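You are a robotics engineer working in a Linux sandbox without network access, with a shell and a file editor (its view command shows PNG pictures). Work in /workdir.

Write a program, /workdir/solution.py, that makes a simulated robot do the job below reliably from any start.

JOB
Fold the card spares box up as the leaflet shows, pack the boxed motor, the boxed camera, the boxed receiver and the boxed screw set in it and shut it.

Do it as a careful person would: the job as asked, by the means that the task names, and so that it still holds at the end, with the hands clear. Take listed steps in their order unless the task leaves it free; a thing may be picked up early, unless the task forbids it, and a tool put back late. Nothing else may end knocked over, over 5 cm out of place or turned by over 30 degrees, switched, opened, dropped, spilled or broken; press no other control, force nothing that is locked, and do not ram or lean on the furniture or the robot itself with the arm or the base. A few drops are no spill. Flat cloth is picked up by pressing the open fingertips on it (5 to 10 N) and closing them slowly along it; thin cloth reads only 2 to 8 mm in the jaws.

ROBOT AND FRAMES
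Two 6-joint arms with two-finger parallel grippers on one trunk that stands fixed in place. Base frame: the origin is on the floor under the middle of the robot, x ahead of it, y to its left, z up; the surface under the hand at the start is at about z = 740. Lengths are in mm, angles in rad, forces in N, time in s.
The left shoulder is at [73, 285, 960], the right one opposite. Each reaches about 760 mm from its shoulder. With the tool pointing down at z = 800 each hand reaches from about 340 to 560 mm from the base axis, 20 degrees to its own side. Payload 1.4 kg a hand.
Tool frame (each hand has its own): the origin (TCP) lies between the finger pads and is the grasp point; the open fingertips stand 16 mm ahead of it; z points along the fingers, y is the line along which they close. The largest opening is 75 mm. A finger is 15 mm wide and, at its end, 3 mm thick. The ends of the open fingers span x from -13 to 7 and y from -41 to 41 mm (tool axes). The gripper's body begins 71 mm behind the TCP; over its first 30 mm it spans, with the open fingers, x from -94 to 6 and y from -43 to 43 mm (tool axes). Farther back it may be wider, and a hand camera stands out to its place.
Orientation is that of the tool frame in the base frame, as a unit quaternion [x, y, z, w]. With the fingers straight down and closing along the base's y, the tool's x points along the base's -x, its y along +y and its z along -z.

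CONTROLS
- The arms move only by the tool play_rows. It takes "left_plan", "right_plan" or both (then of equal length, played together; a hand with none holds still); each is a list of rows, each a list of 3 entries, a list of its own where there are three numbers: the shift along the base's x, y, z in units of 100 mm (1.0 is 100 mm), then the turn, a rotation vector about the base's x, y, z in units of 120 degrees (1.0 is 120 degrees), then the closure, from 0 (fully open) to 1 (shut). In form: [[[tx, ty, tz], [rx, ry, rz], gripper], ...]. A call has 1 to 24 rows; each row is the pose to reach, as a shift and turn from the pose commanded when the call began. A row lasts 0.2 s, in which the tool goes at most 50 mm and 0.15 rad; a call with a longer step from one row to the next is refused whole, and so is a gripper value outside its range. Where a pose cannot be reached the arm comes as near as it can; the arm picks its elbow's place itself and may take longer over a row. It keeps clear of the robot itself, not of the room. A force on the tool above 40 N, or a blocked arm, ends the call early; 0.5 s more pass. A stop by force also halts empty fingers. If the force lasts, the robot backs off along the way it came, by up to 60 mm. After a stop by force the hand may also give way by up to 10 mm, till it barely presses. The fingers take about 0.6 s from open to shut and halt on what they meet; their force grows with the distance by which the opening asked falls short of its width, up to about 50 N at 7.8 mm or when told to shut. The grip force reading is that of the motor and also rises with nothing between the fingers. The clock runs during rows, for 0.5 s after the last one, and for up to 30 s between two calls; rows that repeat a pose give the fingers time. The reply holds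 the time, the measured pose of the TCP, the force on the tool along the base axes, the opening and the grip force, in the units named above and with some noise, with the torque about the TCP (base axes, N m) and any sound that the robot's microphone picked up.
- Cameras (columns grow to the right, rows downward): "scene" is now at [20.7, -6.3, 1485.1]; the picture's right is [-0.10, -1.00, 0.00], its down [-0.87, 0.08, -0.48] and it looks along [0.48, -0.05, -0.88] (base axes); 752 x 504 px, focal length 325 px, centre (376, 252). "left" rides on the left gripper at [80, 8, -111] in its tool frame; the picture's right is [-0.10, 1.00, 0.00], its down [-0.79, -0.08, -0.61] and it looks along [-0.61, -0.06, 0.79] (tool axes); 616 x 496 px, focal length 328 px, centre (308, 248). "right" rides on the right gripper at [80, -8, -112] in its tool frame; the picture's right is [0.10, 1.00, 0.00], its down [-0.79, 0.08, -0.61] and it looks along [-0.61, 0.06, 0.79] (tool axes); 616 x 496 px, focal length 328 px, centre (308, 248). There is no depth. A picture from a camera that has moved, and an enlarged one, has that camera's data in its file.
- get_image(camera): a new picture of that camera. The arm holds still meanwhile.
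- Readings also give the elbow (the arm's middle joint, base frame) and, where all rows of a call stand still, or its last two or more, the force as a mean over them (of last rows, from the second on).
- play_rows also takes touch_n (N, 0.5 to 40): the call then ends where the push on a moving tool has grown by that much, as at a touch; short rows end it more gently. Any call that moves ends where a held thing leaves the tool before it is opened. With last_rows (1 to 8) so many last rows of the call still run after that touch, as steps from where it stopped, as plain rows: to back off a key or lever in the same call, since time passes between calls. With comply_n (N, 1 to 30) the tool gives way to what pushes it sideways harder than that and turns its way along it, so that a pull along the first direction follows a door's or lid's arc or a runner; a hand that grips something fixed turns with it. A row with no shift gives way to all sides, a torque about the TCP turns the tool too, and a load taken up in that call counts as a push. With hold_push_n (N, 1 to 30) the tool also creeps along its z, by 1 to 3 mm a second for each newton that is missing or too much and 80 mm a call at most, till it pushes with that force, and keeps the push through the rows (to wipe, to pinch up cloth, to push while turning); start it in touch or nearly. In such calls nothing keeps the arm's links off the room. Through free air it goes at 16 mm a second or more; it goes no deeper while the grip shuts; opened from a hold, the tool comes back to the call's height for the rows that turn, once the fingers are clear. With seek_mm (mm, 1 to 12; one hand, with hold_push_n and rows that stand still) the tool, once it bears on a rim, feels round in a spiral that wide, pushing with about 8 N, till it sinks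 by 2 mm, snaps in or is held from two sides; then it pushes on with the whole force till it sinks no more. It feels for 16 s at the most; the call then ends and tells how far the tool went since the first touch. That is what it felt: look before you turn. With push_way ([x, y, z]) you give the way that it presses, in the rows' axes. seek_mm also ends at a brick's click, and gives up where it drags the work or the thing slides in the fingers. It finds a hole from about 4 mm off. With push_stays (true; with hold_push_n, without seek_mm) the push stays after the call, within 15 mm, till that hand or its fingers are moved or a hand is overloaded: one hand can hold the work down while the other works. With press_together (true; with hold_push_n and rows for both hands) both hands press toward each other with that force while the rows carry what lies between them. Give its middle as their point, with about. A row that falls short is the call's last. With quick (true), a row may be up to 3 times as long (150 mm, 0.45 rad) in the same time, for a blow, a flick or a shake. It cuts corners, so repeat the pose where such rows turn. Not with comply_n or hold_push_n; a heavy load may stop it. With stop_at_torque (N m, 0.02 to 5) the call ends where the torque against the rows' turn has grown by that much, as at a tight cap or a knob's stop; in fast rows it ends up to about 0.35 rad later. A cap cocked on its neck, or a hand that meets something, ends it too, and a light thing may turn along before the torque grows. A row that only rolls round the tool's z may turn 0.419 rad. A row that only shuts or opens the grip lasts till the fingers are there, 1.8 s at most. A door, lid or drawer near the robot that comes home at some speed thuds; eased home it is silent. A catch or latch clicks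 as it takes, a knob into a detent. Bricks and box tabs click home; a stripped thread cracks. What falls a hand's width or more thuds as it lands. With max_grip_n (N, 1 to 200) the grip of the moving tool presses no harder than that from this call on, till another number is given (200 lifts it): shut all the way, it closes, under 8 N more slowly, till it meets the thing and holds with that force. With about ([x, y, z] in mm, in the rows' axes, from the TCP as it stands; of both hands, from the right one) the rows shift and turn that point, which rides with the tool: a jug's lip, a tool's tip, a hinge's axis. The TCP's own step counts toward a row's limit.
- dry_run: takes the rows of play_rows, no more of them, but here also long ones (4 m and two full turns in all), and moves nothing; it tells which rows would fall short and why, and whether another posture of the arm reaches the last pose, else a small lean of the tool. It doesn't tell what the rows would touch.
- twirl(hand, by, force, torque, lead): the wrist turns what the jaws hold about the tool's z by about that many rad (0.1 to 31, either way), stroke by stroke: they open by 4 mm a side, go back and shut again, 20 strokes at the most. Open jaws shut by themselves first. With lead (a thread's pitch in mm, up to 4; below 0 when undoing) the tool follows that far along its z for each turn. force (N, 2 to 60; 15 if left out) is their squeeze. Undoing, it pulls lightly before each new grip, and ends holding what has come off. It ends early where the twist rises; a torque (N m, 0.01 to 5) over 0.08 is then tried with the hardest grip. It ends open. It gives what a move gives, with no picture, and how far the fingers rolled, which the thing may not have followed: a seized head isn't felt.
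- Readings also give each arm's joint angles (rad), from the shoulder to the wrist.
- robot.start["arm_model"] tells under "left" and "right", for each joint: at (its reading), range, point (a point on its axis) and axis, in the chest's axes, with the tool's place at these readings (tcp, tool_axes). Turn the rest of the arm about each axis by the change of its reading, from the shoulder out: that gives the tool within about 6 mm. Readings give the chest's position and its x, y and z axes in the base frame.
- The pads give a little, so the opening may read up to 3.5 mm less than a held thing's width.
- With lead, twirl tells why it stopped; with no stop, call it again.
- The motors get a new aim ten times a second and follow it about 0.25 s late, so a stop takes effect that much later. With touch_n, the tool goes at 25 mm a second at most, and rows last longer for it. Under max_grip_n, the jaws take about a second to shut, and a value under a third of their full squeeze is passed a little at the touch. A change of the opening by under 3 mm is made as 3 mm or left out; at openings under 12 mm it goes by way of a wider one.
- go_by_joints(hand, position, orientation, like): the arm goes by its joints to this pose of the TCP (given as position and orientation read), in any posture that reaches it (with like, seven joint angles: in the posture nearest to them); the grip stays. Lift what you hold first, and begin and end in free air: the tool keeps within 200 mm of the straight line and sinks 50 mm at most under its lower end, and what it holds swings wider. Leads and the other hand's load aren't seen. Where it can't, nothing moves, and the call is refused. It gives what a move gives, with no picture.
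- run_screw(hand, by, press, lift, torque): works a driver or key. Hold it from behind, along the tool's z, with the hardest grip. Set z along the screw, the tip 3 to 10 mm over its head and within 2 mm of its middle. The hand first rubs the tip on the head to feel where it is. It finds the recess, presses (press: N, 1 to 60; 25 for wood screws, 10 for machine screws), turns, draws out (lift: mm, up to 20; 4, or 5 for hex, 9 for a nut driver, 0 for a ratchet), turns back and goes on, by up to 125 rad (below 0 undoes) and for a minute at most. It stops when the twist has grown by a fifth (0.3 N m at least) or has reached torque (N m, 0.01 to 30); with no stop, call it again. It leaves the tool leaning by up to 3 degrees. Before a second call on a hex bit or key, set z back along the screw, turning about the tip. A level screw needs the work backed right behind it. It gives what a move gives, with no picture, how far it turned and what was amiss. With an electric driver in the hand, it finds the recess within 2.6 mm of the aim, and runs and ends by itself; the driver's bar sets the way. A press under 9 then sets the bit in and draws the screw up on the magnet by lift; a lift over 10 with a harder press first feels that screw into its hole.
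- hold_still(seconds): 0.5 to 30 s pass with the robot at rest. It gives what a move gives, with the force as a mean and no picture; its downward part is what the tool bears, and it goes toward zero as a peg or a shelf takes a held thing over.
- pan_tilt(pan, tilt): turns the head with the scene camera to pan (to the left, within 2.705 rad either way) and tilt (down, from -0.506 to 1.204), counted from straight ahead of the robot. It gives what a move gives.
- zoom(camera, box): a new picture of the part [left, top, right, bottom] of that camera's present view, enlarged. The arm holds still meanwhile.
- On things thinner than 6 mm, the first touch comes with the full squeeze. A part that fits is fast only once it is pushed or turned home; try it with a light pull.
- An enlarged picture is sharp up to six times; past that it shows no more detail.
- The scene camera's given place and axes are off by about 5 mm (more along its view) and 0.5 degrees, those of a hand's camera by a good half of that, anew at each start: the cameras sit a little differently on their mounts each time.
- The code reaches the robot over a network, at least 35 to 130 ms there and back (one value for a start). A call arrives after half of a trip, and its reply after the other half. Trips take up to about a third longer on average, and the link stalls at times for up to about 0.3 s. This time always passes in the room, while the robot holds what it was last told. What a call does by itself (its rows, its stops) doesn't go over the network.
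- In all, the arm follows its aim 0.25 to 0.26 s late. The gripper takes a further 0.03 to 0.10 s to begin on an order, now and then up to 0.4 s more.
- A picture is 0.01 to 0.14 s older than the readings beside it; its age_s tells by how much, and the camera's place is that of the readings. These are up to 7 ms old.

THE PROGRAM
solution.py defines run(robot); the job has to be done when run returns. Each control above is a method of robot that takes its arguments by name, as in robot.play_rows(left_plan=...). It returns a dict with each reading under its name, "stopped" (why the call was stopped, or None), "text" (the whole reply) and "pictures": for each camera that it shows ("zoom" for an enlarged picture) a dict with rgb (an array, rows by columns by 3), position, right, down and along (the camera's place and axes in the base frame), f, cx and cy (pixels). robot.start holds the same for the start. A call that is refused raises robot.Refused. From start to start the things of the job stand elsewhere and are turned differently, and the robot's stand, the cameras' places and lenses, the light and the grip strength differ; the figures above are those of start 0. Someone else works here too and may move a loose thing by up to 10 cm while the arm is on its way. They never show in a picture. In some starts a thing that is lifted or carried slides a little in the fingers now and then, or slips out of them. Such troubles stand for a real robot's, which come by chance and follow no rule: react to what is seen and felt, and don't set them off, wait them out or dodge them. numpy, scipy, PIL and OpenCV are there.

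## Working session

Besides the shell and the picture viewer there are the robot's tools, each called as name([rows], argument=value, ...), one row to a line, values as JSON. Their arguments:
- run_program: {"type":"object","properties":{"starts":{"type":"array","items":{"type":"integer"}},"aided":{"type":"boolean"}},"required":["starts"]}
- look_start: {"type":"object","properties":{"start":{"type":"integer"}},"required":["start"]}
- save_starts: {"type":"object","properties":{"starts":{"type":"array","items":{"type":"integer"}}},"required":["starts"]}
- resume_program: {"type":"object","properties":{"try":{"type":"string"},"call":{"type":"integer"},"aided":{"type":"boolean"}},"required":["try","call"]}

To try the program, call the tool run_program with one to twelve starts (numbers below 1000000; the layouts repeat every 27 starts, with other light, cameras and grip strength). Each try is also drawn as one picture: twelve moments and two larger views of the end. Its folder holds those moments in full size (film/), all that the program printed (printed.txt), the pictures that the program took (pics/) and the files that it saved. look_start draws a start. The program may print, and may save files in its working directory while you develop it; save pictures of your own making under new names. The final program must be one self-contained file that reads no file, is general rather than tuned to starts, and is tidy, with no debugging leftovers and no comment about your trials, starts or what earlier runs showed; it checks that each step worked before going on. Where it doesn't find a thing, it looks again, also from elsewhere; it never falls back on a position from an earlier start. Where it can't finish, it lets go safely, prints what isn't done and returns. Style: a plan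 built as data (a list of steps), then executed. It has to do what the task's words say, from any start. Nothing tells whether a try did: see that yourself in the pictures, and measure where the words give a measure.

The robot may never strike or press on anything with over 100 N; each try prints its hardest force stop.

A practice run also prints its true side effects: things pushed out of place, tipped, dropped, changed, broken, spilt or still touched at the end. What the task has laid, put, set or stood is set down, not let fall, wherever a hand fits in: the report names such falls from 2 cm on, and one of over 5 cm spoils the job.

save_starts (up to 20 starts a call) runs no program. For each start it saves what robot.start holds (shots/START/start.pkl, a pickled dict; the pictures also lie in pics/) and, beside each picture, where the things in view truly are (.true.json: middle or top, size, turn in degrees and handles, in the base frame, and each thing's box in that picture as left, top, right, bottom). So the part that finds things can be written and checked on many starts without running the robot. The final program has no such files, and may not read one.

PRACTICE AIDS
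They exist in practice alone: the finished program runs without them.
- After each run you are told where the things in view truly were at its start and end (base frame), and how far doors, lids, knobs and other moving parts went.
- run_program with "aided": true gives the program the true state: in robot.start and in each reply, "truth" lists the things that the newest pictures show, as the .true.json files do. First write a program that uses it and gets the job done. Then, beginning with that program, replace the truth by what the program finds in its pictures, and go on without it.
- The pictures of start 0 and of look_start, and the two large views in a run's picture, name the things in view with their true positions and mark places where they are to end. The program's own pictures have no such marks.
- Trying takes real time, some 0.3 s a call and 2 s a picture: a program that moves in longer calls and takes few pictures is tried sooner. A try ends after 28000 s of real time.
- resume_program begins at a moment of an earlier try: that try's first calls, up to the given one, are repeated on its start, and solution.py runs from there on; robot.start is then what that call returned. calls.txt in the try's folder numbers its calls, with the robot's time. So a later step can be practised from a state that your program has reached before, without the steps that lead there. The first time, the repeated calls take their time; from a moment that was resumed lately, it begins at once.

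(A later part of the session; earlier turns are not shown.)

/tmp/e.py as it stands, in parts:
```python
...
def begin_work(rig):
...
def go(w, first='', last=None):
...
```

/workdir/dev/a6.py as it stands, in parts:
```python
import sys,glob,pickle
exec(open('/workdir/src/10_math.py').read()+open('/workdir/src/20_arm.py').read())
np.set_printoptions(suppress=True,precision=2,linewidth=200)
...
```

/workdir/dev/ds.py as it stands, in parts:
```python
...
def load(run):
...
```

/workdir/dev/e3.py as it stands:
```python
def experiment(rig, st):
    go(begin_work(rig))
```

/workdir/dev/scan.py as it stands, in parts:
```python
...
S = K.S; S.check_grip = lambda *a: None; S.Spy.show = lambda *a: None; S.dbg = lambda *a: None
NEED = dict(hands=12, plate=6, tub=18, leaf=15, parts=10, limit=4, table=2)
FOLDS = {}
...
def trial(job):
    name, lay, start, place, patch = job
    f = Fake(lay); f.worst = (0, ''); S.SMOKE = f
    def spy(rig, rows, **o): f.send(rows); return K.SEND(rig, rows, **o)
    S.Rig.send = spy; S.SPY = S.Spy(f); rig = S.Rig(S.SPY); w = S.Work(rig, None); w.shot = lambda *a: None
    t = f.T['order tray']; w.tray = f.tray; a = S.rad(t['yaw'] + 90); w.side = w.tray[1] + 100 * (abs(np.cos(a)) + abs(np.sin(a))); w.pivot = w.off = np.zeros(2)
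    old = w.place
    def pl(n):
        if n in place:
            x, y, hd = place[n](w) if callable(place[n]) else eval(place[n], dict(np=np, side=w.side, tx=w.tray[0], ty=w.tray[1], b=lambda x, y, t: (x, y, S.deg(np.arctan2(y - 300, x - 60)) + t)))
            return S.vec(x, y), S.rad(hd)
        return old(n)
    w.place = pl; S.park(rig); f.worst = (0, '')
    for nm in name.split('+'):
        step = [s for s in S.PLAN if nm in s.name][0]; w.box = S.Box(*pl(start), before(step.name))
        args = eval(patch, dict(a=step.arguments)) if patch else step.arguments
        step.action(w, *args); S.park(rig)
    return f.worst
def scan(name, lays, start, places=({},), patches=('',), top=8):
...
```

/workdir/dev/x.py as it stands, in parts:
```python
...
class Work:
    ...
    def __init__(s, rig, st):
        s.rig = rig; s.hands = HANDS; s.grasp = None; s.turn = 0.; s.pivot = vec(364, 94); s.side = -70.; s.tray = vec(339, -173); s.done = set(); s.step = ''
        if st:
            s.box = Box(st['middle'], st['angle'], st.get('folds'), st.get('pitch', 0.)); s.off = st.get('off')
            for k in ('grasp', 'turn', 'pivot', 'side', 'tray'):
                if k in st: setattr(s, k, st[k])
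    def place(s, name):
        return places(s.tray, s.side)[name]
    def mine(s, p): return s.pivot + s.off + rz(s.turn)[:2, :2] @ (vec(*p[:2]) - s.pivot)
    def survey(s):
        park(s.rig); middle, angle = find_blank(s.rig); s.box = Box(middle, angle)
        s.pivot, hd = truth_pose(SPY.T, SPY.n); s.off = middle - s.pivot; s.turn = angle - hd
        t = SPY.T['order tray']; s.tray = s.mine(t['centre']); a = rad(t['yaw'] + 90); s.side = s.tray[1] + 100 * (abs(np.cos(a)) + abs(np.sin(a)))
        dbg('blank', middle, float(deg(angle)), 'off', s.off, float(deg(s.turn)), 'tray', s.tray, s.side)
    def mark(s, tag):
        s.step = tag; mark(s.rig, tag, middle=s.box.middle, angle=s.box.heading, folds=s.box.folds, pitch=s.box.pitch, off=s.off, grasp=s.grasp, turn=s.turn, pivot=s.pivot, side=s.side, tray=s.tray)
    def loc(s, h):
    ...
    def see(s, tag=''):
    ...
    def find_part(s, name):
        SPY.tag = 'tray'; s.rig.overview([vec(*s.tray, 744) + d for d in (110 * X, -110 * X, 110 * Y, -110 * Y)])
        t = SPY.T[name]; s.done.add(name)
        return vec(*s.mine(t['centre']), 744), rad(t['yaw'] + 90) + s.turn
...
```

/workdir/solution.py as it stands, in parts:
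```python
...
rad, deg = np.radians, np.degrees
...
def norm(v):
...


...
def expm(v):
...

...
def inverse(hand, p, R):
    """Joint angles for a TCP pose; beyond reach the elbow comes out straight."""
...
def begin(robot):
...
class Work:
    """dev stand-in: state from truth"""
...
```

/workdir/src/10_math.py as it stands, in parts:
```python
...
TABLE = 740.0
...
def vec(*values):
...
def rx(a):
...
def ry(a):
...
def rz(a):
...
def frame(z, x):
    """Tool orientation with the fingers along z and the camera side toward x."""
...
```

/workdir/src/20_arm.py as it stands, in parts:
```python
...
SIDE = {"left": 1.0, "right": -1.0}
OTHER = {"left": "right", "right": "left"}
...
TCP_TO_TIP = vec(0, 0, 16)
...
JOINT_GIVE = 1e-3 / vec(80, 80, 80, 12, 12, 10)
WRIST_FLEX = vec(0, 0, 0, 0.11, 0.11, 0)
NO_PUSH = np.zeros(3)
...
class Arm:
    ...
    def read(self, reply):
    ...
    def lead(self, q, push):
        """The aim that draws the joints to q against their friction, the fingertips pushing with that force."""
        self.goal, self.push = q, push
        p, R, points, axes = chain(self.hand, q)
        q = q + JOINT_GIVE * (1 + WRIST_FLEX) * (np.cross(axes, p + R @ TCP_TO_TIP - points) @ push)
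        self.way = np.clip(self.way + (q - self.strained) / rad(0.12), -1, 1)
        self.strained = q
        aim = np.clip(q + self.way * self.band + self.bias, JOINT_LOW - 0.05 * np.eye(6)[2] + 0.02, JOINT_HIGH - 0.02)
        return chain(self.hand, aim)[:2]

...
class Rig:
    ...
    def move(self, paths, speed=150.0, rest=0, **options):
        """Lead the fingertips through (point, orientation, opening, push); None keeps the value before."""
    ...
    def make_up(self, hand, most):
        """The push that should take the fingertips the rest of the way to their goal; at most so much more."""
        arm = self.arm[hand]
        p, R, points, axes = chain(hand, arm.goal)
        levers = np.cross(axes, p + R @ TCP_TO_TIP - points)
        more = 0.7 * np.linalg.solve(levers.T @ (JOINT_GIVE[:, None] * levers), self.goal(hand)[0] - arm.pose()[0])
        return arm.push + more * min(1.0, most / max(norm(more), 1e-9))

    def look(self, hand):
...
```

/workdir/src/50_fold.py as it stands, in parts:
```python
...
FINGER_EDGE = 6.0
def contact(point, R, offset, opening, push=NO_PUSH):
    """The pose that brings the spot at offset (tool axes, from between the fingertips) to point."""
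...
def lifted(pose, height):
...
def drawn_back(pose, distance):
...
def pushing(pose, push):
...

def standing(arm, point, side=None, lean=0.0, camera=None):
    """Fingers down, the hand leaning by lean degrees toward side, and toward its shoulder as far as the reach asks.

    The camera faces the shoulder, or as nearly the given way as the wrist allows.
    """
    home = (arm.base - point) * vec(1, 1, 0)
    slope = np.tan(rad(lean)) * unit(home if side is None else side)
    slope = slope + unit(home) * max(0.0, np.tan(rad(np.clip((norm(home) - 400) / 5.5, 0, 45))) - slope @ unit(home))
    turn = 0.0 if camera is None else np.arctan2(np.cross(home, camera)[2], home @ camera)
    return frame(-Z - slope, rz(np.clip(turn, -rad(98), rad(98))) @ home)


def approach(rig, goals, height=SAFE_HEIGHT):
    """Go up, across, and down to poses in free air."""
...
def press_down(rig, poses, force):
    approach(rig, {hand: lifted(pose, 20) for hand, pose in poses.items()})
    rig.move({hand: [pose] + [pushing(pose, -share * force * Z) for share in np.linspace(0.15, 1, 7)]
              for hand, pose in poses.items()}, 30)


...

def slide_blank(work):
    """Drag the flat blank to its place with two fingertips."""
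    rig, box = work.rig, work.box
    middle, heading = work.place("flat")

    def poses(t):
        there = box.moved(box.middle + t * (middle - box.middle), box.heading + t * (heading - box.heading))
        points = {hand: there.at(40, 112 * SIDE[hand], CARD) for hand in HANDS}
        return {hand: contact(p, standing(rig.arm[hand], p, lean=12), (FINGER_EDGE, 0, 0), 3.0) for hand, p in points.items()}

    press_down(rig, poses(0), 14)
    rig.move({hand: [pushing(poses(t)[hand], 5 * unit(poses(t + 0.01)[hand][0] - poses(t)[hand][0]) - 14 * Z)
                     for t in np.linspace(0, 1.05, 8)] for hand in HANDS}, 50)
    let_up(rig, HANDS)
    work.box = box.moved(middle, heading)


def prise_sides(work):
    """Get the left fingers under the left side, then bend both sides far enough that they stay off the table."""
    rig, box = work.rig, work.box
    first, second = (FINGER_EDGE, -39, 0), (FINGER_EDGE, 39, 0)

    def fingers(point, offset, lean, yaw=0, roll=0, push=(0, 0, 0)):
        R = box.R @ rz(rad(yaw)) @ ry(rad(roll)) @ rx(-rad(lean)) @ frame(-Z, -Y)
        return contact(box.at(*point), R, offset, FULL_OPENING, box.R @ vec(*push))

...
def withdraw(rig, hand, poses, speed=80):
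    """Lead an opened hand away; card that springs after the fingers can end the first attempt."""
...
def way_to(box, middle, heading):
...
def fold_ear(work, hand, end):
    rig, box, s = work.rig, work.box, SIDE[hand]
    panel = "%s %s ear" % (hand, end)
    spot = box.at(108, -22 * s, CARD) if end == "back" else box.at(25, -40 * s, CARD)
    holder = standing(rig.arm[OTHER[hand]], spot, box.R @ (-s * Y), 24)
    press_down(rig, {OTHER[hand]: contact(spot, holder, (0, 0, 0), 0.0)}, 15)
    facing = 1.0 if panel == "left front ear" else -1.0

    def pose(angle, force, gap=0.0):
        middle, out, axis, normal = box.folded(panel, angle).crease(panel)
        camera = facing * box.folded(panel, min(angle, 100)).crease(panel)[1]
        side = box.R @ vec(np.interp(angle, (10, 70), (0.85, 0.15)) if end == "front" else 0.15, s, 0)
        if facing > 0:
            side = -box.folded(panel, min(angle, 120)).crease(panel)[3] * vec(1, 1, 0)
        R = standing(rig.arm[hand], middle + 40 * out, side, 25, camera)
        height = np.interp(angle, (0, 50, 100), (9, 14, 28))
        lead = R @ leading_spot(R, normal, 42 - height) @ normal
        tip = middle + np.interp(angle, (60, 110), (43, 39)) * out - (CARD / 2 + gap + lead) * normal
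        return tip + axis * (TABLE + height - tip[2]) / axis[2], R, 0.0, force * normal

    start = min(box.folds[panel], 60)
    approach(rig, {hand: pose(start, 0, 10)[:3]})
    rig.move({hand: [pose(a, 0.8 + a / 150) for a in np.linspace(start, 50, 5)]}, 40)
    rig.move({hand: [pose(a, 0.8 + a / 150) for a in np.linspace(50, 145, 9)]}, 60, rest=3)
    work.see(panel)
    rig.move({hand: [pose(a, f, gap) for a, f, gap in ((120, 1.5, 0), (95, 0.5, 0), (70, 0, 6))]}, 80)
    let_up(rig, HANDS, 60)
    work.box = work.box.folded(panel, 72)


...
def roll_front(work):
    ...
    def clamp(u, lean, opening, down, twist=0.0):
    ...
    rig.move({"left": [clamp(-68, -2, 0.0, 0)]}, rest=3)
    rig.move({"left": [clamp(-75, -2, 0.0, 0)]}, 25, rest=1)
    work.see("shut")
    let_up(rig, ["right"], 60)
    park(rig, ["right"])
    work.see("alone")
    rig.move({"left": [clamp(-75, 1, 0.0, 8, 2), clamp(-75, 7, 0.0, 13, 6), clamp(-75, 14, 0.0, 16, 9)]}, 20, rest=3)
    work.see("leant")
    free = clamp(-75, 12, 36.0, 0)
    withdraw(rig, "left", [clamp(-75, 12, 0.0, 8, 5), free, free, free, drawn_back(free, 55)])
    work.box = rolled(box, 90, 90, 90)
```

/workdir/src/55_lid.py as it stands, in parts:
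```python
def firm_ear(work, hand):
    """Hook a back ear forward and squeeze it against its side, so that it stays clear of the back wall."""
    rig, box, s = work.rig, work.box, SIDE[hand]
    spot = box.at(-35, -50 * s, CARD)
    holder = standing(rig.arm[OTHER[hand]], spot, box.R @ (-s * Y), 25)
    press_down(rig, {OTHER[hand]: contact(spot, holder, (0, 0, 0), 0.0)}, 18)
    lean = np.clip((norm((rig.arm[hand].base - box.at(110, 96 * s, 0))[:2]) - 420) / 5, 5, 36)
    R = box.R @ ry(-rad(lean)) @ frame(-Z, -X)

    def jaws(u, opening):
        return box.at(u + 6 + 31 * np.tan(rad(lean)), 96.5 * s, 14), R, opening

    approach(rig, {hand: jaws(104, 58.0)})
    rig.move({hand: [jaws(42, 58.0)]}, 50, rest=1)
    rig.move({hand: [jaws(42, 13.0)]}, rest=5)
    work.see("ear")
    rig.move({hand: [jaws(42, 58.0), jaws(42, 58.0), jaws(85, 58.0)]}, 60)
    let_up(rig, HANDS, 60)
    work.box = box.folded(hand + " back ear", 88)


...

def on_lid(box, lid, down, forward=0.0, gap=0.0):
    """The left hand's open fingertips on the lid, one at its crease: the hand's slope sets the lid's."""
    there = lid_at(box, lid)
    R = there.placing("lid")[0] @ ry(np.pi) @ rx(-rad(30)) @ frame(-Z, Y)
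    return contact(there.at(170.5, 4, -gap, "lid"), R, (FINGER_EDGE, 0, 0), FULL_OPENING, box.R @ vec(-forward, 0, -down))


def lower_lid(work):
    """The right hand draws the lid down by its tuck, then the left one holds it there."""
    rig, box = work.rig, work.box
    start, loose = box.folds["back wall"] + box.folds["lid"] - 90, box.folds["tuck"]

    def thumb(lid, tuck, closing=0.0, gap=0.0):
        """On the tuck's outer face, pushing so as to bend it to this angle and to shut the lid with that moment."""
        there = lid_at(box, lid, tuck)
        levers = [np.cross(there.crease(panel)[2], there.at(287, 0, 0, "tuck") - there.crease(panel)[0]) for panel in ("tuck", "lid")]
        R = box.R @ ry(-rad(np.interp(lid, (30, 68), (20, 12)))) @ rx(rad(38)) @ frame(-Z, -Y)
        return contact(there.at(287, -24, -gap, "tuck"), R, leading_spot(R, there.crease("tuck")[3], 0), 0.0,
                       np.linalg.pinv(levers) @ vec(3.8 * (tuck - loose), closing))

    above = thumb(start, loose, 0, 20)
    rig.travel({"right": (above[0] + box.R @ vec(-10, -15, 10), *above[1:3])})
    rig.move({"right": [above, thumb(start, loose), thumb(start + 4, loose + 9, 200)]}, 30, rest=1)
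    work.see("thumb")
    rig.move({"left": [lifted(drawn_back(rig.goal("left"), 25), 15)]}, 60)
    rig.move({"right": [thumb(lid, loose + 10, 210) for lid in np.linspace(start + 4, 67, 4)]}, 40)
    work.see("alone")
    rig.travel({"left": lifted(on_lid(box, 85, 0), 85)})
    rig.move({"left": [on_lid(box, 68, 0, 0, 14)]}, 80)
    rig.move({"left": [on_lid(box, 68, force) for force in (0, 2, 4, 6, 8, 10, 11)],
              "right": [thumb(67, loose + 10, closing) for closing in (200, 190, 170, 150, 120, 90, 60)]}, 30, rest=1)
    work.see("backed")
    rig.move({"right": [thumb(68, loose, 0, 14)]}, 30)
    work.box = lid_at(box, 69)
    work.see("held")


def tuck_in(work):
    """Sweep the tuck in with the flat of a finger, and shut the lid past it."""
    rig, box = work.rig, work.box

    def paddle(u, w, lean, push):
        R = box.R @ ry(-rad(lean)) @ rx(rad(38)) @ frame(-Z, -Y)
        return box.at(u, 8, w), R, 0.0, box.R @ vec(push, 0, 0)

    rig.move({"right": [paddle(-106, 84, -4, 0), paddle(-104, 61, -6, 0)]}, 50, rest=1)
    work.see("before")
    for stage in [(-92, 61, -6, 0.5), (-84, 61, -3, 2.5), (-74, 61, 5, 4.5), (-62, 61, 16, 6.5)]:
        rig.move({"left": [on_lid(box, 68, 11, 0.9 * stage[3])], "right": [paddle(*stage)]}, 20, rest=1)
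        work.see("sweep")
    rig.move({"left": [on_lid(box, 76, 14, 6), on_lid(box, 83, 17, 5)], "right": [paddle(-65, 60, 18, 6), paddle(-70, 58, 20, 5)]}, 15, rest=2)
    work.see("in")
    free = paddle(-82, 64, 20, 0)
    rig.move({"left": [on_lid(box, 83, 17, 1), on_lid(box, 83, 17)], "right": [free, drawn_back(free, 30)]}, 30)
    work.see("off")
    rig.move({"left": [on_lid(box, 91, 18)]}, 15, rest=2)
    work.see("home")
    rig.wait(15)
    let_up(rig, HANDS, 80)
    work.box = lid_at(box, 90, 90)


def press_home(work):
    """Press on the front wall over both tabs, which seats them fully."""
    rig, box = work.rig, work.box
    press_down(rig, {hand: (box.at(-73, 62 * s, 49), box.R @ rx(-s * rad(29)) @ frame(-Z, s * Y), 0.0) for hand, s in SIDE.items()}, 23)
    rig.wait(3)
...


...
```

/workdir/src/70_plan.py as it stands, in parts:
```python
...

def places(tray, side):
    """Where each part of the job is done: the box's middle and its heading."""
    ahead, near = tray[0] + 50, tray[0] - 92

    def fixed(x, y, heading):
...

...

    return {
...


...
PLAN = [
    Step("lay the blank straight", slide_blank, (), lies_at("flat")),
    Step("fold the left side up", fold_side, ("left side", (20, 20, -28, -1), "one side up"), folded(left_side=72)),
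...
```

```bash
cd /workdir && cat > /tmp/rp.py <<'E'
import sys,pickle,glob,os,numpy as np
sys.path.insert(0,'/workdir'); os.chdir('/tmp')
import solution as S
for run in ('057_start50','057_start35','057_start48','057_start29','057_start45'):
    L=pickle.load(open('/workdir/runs/%s/log.pkl'%run,'rb')); log={r['n']:r for r in L['log']}
    start=pickle.load(open('/workdir/shots/0/start.pkl','rb')); rows=[]
    for tag,st in L['states'].items():
        if not tag.endswith(' 0'): continue
        class Done(Exception): pass
        class F:
            Refused=Done
            def __init__(s): s.start=start; s.n=st['n']
            def __getattr__(s,name):
                def call(**k):
                    s.n+=1; r=log.get(s.n)
                    if not r or r['name']!=name: raise Done()
                    if name=='play_rows':
                        for h in S.HANDS:
                            if h+'_plan' in k:
                                t,w,_=k[h+'_plan'][-1]; a=rig.arm[h].aim; p,R=a[0]+100*np.array(t),S.expm(np.array(w)*S.rad(120))@a[1]
                                q=np.delete(r[h+'_joint angles'],2); dq=S.deg(S.inverse(h,p,R)-q)
                                rows.append((np.abs(dq).max(),s.n,tag,h,np.round(dq,1),int(S.norm(p-r[h+'_position'])),(r['stopped'] or '')[:30],len(k[h+'_plan'])))
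                    return dict(r,text='',pictures={'zoom':start['pictures']['scene']})
                return call
        S.STATE=S.base64.b64encode(S.zlib.compress(pickle.dumps(st))); rig,ex=S.begin(F()); w=S.Work(rig,ex)
        step=[s for s in S.PLAN if s.name==tag[:-2]][0]
        try: step.action(w,*step.arguments)
        except (Done,S.Failed,KeyError): pass
    rows.sort(key=lambda r:-r[0]); print(run)
    for r in rows[:7 if '50' in run else 3]+sorted(rows,key=lambda r:-r[5])[:2]: print('  ',*r[1:])
E
python3 /tmp/rp.py
```

```text
057_start50
   262 roll the inner wall over 0 left [ 0.   6.1  3.5 10.7  2.3  1.7] 94  13
   664 press the front wall home 0 right [ 0.1  6.5  4.8  9.7  4.5 -0.7] 114  11
   264 roll the inner wall over 0 left [-6.4 -7.6 -6.9  9.7  0.6 -6.8] 82 stopped in row 4 (left hand):  10
   215 raise the front wall 0 left [-0.4  1.5 -2.8 -9.6  6.7  2.5] 56  11
   60 fold the left side up 0 right [ 0.2  8.   4.4  6.2  6.1 -0.7] 115  11
   243 roll the inner wall over 0 right [ 0.2  7.3  4.   7.7  4.8 -0.6] 115  11
   278 firm the right back ear 0 left [ 0.3  4.8  2.6 -2.1  7.6 -2.4] 51  11
   209 raise the front wall 0 right [ 0.2  7.5  4.3  7.4  3.7 -0.5] 116  12
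   60 fold the left side up 0 right [ 0.2  8.   4.4  6.2  6.1 -0.7] 115  11
057_start35
   156 fold the left back ear in 0 right [ 0.2  8.5  4.6 11.   3.2 -1.8] 161 stopped in row 11 (right hand) 11
   49 lay the blank straight 0 right [ 2.   4.2  4.  10.3 -3.7  1.1] 104  9
   62 fold the left side up 0 right [-0.   9.6  5.6  8.5  3.3  1.4] 150  11
   156 fold the left back ear in 0 right [ 0.2  8.5  4.6 11.   3.2 -1.8] 161 stopped in row 11 (right hand) 11
   62 fold the left side up 0 right [-0.   9.6  5.6  8.5  3.3  1.4] 150  11
057_start48
   170 fold the left back ear in 0 right [ 0.5  8.8  4.3 11.3  3.2 -1.6] 164 stopped in row 11 (right hand) 11
   49 lay the blank straight 0 right [ 1.5  4.   3.8 11.1 -3.   0.7] 100  9
   76 fold the left side up 0 right [-0.   9.3  5.4  9.1  3.1  0.7] 146  11
   170 fold the left back ear in 0 right [ 0.5  8.8  4.3 11.3  3.2 -1.6] 164 stopped in row 11 (right hand) 11
   76 fold the left side up 0 right [-0.   9.3  5.4  9.1  3.1  0.7] 146  11
057_start29
   48 lay the blank straight 0 right [ 0.4  8.1  4.2 11.3 -1.   1.1] 157 stopped in row 11 (right hand) 11
   48 lay the blank straight 0 left [0.3 5.3 2.7 2.4 0.4 0.4] 65 stopped in row 11 (right hand) 11
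   46 lay the blank straight 0 right [ 0.4  2.  -2.2  1.4 -0.7 -0.7] 10  16
   48 lay the blank straight 0 right [ 0.4  8.1  4.2 11.3 -1.   1.1] 157 stopped in row 11 (right hand) 11
   48 lay the blank straight 0 left [0.3 5.3 2.7 2.4 0.4 0.4] 65 stopped in row 11 (right hand) 11
057_start45
   48 lay the blank straight 0 right [ 0.1  7.5  4.2  9.5  1.2 -1. ] 139 stopped in row 11 (right hand) 11
   48 lay the blank straight 0 left [ 0.2  5.7  3.4  1.4  1.1 -0.8] 72 stopped in row 11 (right hand) 11
   47 lay the blank straight 0 right [ 0.2  2.   0.2 -1.  -0.3 -0.1] 19  7
   48 lay the blank straight 0 right [ 0.1  7.5  4.2  9.5  1.2 -1. ] 139 stopped in row 11 (right hand) 11
   48 lay the blank straight 0 left [ 0.2  5.7  3.4  1.4  1.1 -0.8] 72 stopped in row 11 (right hand) 11
```

```bash
cd /workdir && python3 - <<'E'
s=open('src/20_arm.py').read()
s=s.replace('''        q = q + JOINT_GIVE * (1 + WRIST_FLEX) * (np.cross(axes, p + R @ TCP_TO_TIP - points) @ push)
''','''        levers = np.cross(axes, p + R @ TCP_TO_TIP - points)
        give = JOINT_GIVE * (1 + WRIST_FLEX) * (levers @ push)
        q = q + give * MOST_GIVE / max(MOST_GIVE, norm(give @ levers))
''').replace('WRIST_FLEX = vec','MOST_GIVE = 122.0\nWRIST_FLEX = vec',1)
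open('src/20_arm.py','w').write(s)

s=open('src/50_fold.py').read()
s=s.replace('''def standing(arm, point,''','''def reaching_lean(arm, point):
    """By how many degrees a hand has to lean toward its shoulder to reach so far."""
    return float(np.clip((norm((arm.base - point)[:2]) - 440) / 5.2, 0, 45))


def standing(arm, point,''')
s=s.replace('np.tan(rad(np.clip((norm(home) - 400) / 5.5, 0, 45)))','np.tan(rad(reaching_lean(arm, point)))')
s=s.replace('''    rig.move({hand: [pose] + [pushing(pose, -share * force * Z) for share in np.linspace(0.15, 1, 7)]
              for hand, pose in poses.items()}, 30)''','''    rig.move({hand: [pose] + [pushing(lifted(pose, -3), -share * force * Z) for share in np.linspace(0, 1, 8)]
              for hand, pose in poses.items()}, 30)''')
old=s[s.index('def slide_blank'):s.index('def prise_sides')]
new='''def lay_blank(work):
    """Take the flat blank between two fingertips, by its side edges, and slide it to its place."""
    rig, way = work.rig, way_to(work.box, *work.place("flat"))

    def merit(u):
        spot = way[0].at(u, -142, 0)
        return min(work.tray.gap(spot), 32) - 0.1 * abs(spot[0] - 400)

    along = max(range(-60, 61, 15), key=merit)

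    def fingers(*stages):
        """Each stage is the blank's place, the tips' gap to its edges, their height, their squeeze and their press."""
        paths = {}
        for hand, s in SIDE.items():
            lean = 1.3 * max(reaching_lean(rig.arm[hand], box.at(along, 150 * s, 0)) for box in way)
            R = ry(-rad(lean)) @ rx(s * rad(4)) @ frame(-Z, -X)
            paths[hand] = [contact(box.at(along, s * (145 + gap), height), box.R @ R, (FINGER_EDGE * min(1, lean / 5), 0, 0), 0.0,
                                   box.R @ vec(0, -s * squeeze, -down)) for box, gap, height, squeeze, down in stages]
        return paths

    approach(rig, {hand: poses[0][:3] for hand, poses in fingers((way[0], 10, 15, 0, 0)).items()})
    rig.move(fingers((way[0], 10, -2, 0, 0), (way[0], 10, -2, 0, 2), (way[0], 0, -2, 1.5, 2), (way[0], 0, -2, 5, 2)), 25, rest=1)
    work.see("edges")
    rig.move(fingers(*[(box, 0, 3, 5, 0) for box in way]), 45, rest=2)
    work.see("there")
    rig.move(fingers((way[-1], 0, 0, 4, 0.5), (way[-1], 0, 0, 0, 0.5), (way[-1], 5, 2, 0, 0), (way[-1], 6, 45, 0, 0)), 40)
    work.box = way[-1]


'''
s=s.replace(old,new)
s=s.replace('press_down(rig, {OTHER[hand]: contact(spot, holder, (0, 0, 0), 0.0)}, 15)','press_down(rig, {OTHER[hand]: contact(spot, holder, (0, 0, 0), 0.0)}, 12 if end == "back" else 14)')
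s=s.replace('''    free = clamp(-75, 12, 36.0, 0)
    withdraw(rig, "left", [clamp(-75, 12, 0.0, 8, 5), free, free, free, drawn_back(free, 55)])''','''    free = lifted(clamp(-75, 8, 36.0, 0), 5)
    withdraw(rig, "left", [clamp(-75, 12, 0.0, 8, 5), clamp(-75, 9, 0.0, 2, 1), (*free[:2], 0.0), free, free, free, drawn_back(free, 50)])''')
open('src/50_fold.py','w').write(s)

s=open('src/55_lid.py').read()
s=s.replace('np.clip((norm((rig.arm[hand].base - box.at(110, 96 * s, 0))[:2]) - 420) / 5, 5, 36)','max(5.0, 1.25 * reaching_lean(rig.arm[hand], box.at(110, 96 * s, 0)))')
s=s.replace('contact(spot, holder, (0, 0, 0), 0.0)}, 18)','contact(spot, holder, (0, 0, 0), 0.0)}, 17)')
s=s.replace('def on_lid(box, lid, down, forward=0.0, gap=0.0):','def on_lid(box, lid, down, forward=0.0, gap=-3.0):')
s=s.replace('''    rig.move({"left": [on_lid(box, 68, force) for force in (0, 2, 4, 6, 8, 10, 11)],''','''    rig.move({"left": [on_lid(box, 68, force) for force in (0, 0, 1, 2.5, 4, 5, 6)],''')
s=s.replace('on_lid(box, 68, 11, 0.9 * stage[3])','on_lid(box, 68, 6 + 0.4 * stage[3], 0.9 * stage[3])')
s=s.replace('[on_lid(box, 76, 14, 6), on_lid(box, 83, 17, 5)]','[on_lid(box, 76, 13, 6), on_lid(box, 83, 16, 5)]').replace('[on_lid(box, 83, 17, 1), on_lid(box, 83, 17)]','[on_lid(box, 83, 16, 1), on_lid(box, 83, 16)]').replace('on_lid(box, 91, 18)','on_lid(box, 89, 16)')
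s=s.replace('frame(-Z, s * Y), 0.0) for hand, s in SIDE.items()}, 23)','frame(-Z, s * Y), 6.0) for hand, s in SIDE.items()}, 20)')
open('src/55_lid.py','w').write(s)

s=open('src/70_plan.py').read()
s=s.replace('slide_blank','lay_blank').replace('''def places(tray, side):
    """Where each part of the job is done: the box's middle and its heading."""
    ahead, near = tray[0] + 50, tray[0] - 92
''','''def places(tray):
    """Where each part of the job is done: the box's middle and its heading."""
    ahead, near, side = tray.middle[0] + 50, tray.middle[0] - 92, tray.left_rim()
''')
open('src/70_plan.py','w').write(s)

s=open('src/25_box.py').read()
s+='''


class Tray:
    """The square tray that holds the parts."""

    HALF, FLOOR, RIM = 100.0, 4.0, 10.0

    def __init__(self, middle, heading):
        self.middle, self.heading = np.array(middle, float), heading

    def at(self, u, v, w):
        return vec(*self.middle, TABLE) + rz(self.heading) @ vec(u, v, w)

    def gap(self, point):
        """How far a point is from the tray, seen from above."""
        return norm(np.maximum(np.abs(rz(-self.heading) @ (point - self.at(0, 0, 0)))[:2] - self.HALF, 0))

    def left_rim(self):
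        return max(self.at(u, v, 0)[1] for u in (-self.HALF, self.HALF) for v in (-self.HALF, self.HALF))
'''
open('src/25_box.py','w').write(s)

s=open('dev/x.py').read()
s=s.replace("s.side = -70.; s.tray = vec(339, -173);","s.tray = None;").replace("for k in ('grasp', 'turn', 'pivot', 'side', 'tray'):\n                if k in st: setattr(s, k, st[k])","for k in ('grasp', 'turn', 'pivot'):\n                if k in st: setattr(s, k, st[k])\n            s.tray = Tray(st['tray'], st.get('tray_heading', np.arcsin(np.clip(((st['side'] - st['tray'][1]) / 100) ** 2 - 1, 0, 1)) / 2))")
s=s.replace("places(s.tray, s.side)","places(s.tray)").replace("s.tray = s.mine(t['centre']); a = rad(t['yaw'] + 90); s.side = s.tray[1] + 100 * (abs(np.cos(a)) + abs(np.sin(a)))","s.tray = Tray(s.mine(t['centre']), rad(t['yaw'] + 90) + s.turn)")
s=s.replace("'tray', s.tray, s.side)","'tray', s.tray.middle)").replace("side=s.side, tray=s.tray)","side=s.tray.left_rim(), tray=s.tray.middle, tray_heading=s.tray.heading)").replace("vec(*s.tray, 744)","vec(*s.tray.middle, 744)")
open('dev/x.py','w').write(s)
s=open('dev/scan.py').read()
s=s.replace("w.tray = f.tray; a = S.rad(t['yaw'] + 90); w.side = w.tray[1] + 100 * (abs(np.cos(a)) + abs(np.sin(a)));","w.tray = S.Tray(f.tray, S.rad(t['yaw'] + 90)); w.side = w.tray.left_rim();").replace("tx=w.tray[0], ty=w.tray[1]","tx=w.tray.middle[0], ty=w.tray.middle[1]").replace("NEED = dict(","NEED = dict(lag=-150, ")
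open('dev/scan.py','w').write(s)
E
cat > /tmp/e5.py <<'E'
def experiment(rig, st):
    go(begin_work(rig), '', 'left side up')
E
time LAG=130 LAY="$(seq 0 26)" dev/go /tmp/e5.py
```

```text
lag right fold_side:left side:one side up 8:-136 19:-136 21:-135 13:-135 3:-135 22:-135 (23) turn 22 j1 9
smoke done 39 calls 476 rows
real	0m21.652s
user	0m40.102s
sys	0m0.375s
```

```bash
cd /workdir && LAG=140 LAY="2 8 10 14" dev/go dev/e3.py | grep -v aim
```

```text
limit right j2 fold_ear:left back ear 2:-11 10:-10 8:-5 (3) [493.  55. 871.]
hands fold_ear:left back ear 14:5 8:6 10:6 2:6 (4) finger/finger
hands fold_flap:right wing 10:3 2:4 8:5 14:6 (4) cam/motor
parts left fold_side:right side:folding 8:3 (1) 
limit right j2 firm_ear 10:-10 8:-2 (2) [490.  37. 872.]
limit right j2 fold_ear:left front ear 10:-3 (1) [416. 113. 868.]
limit right j2 fold_ear:right back ear 10:-10 (1) [484.  81. 827.]
tub left raise_front 10:17 (1) motor
tub left raise_lid:first raise 10:13 (1) motor
smoke done 409 calls 3920 rows
```

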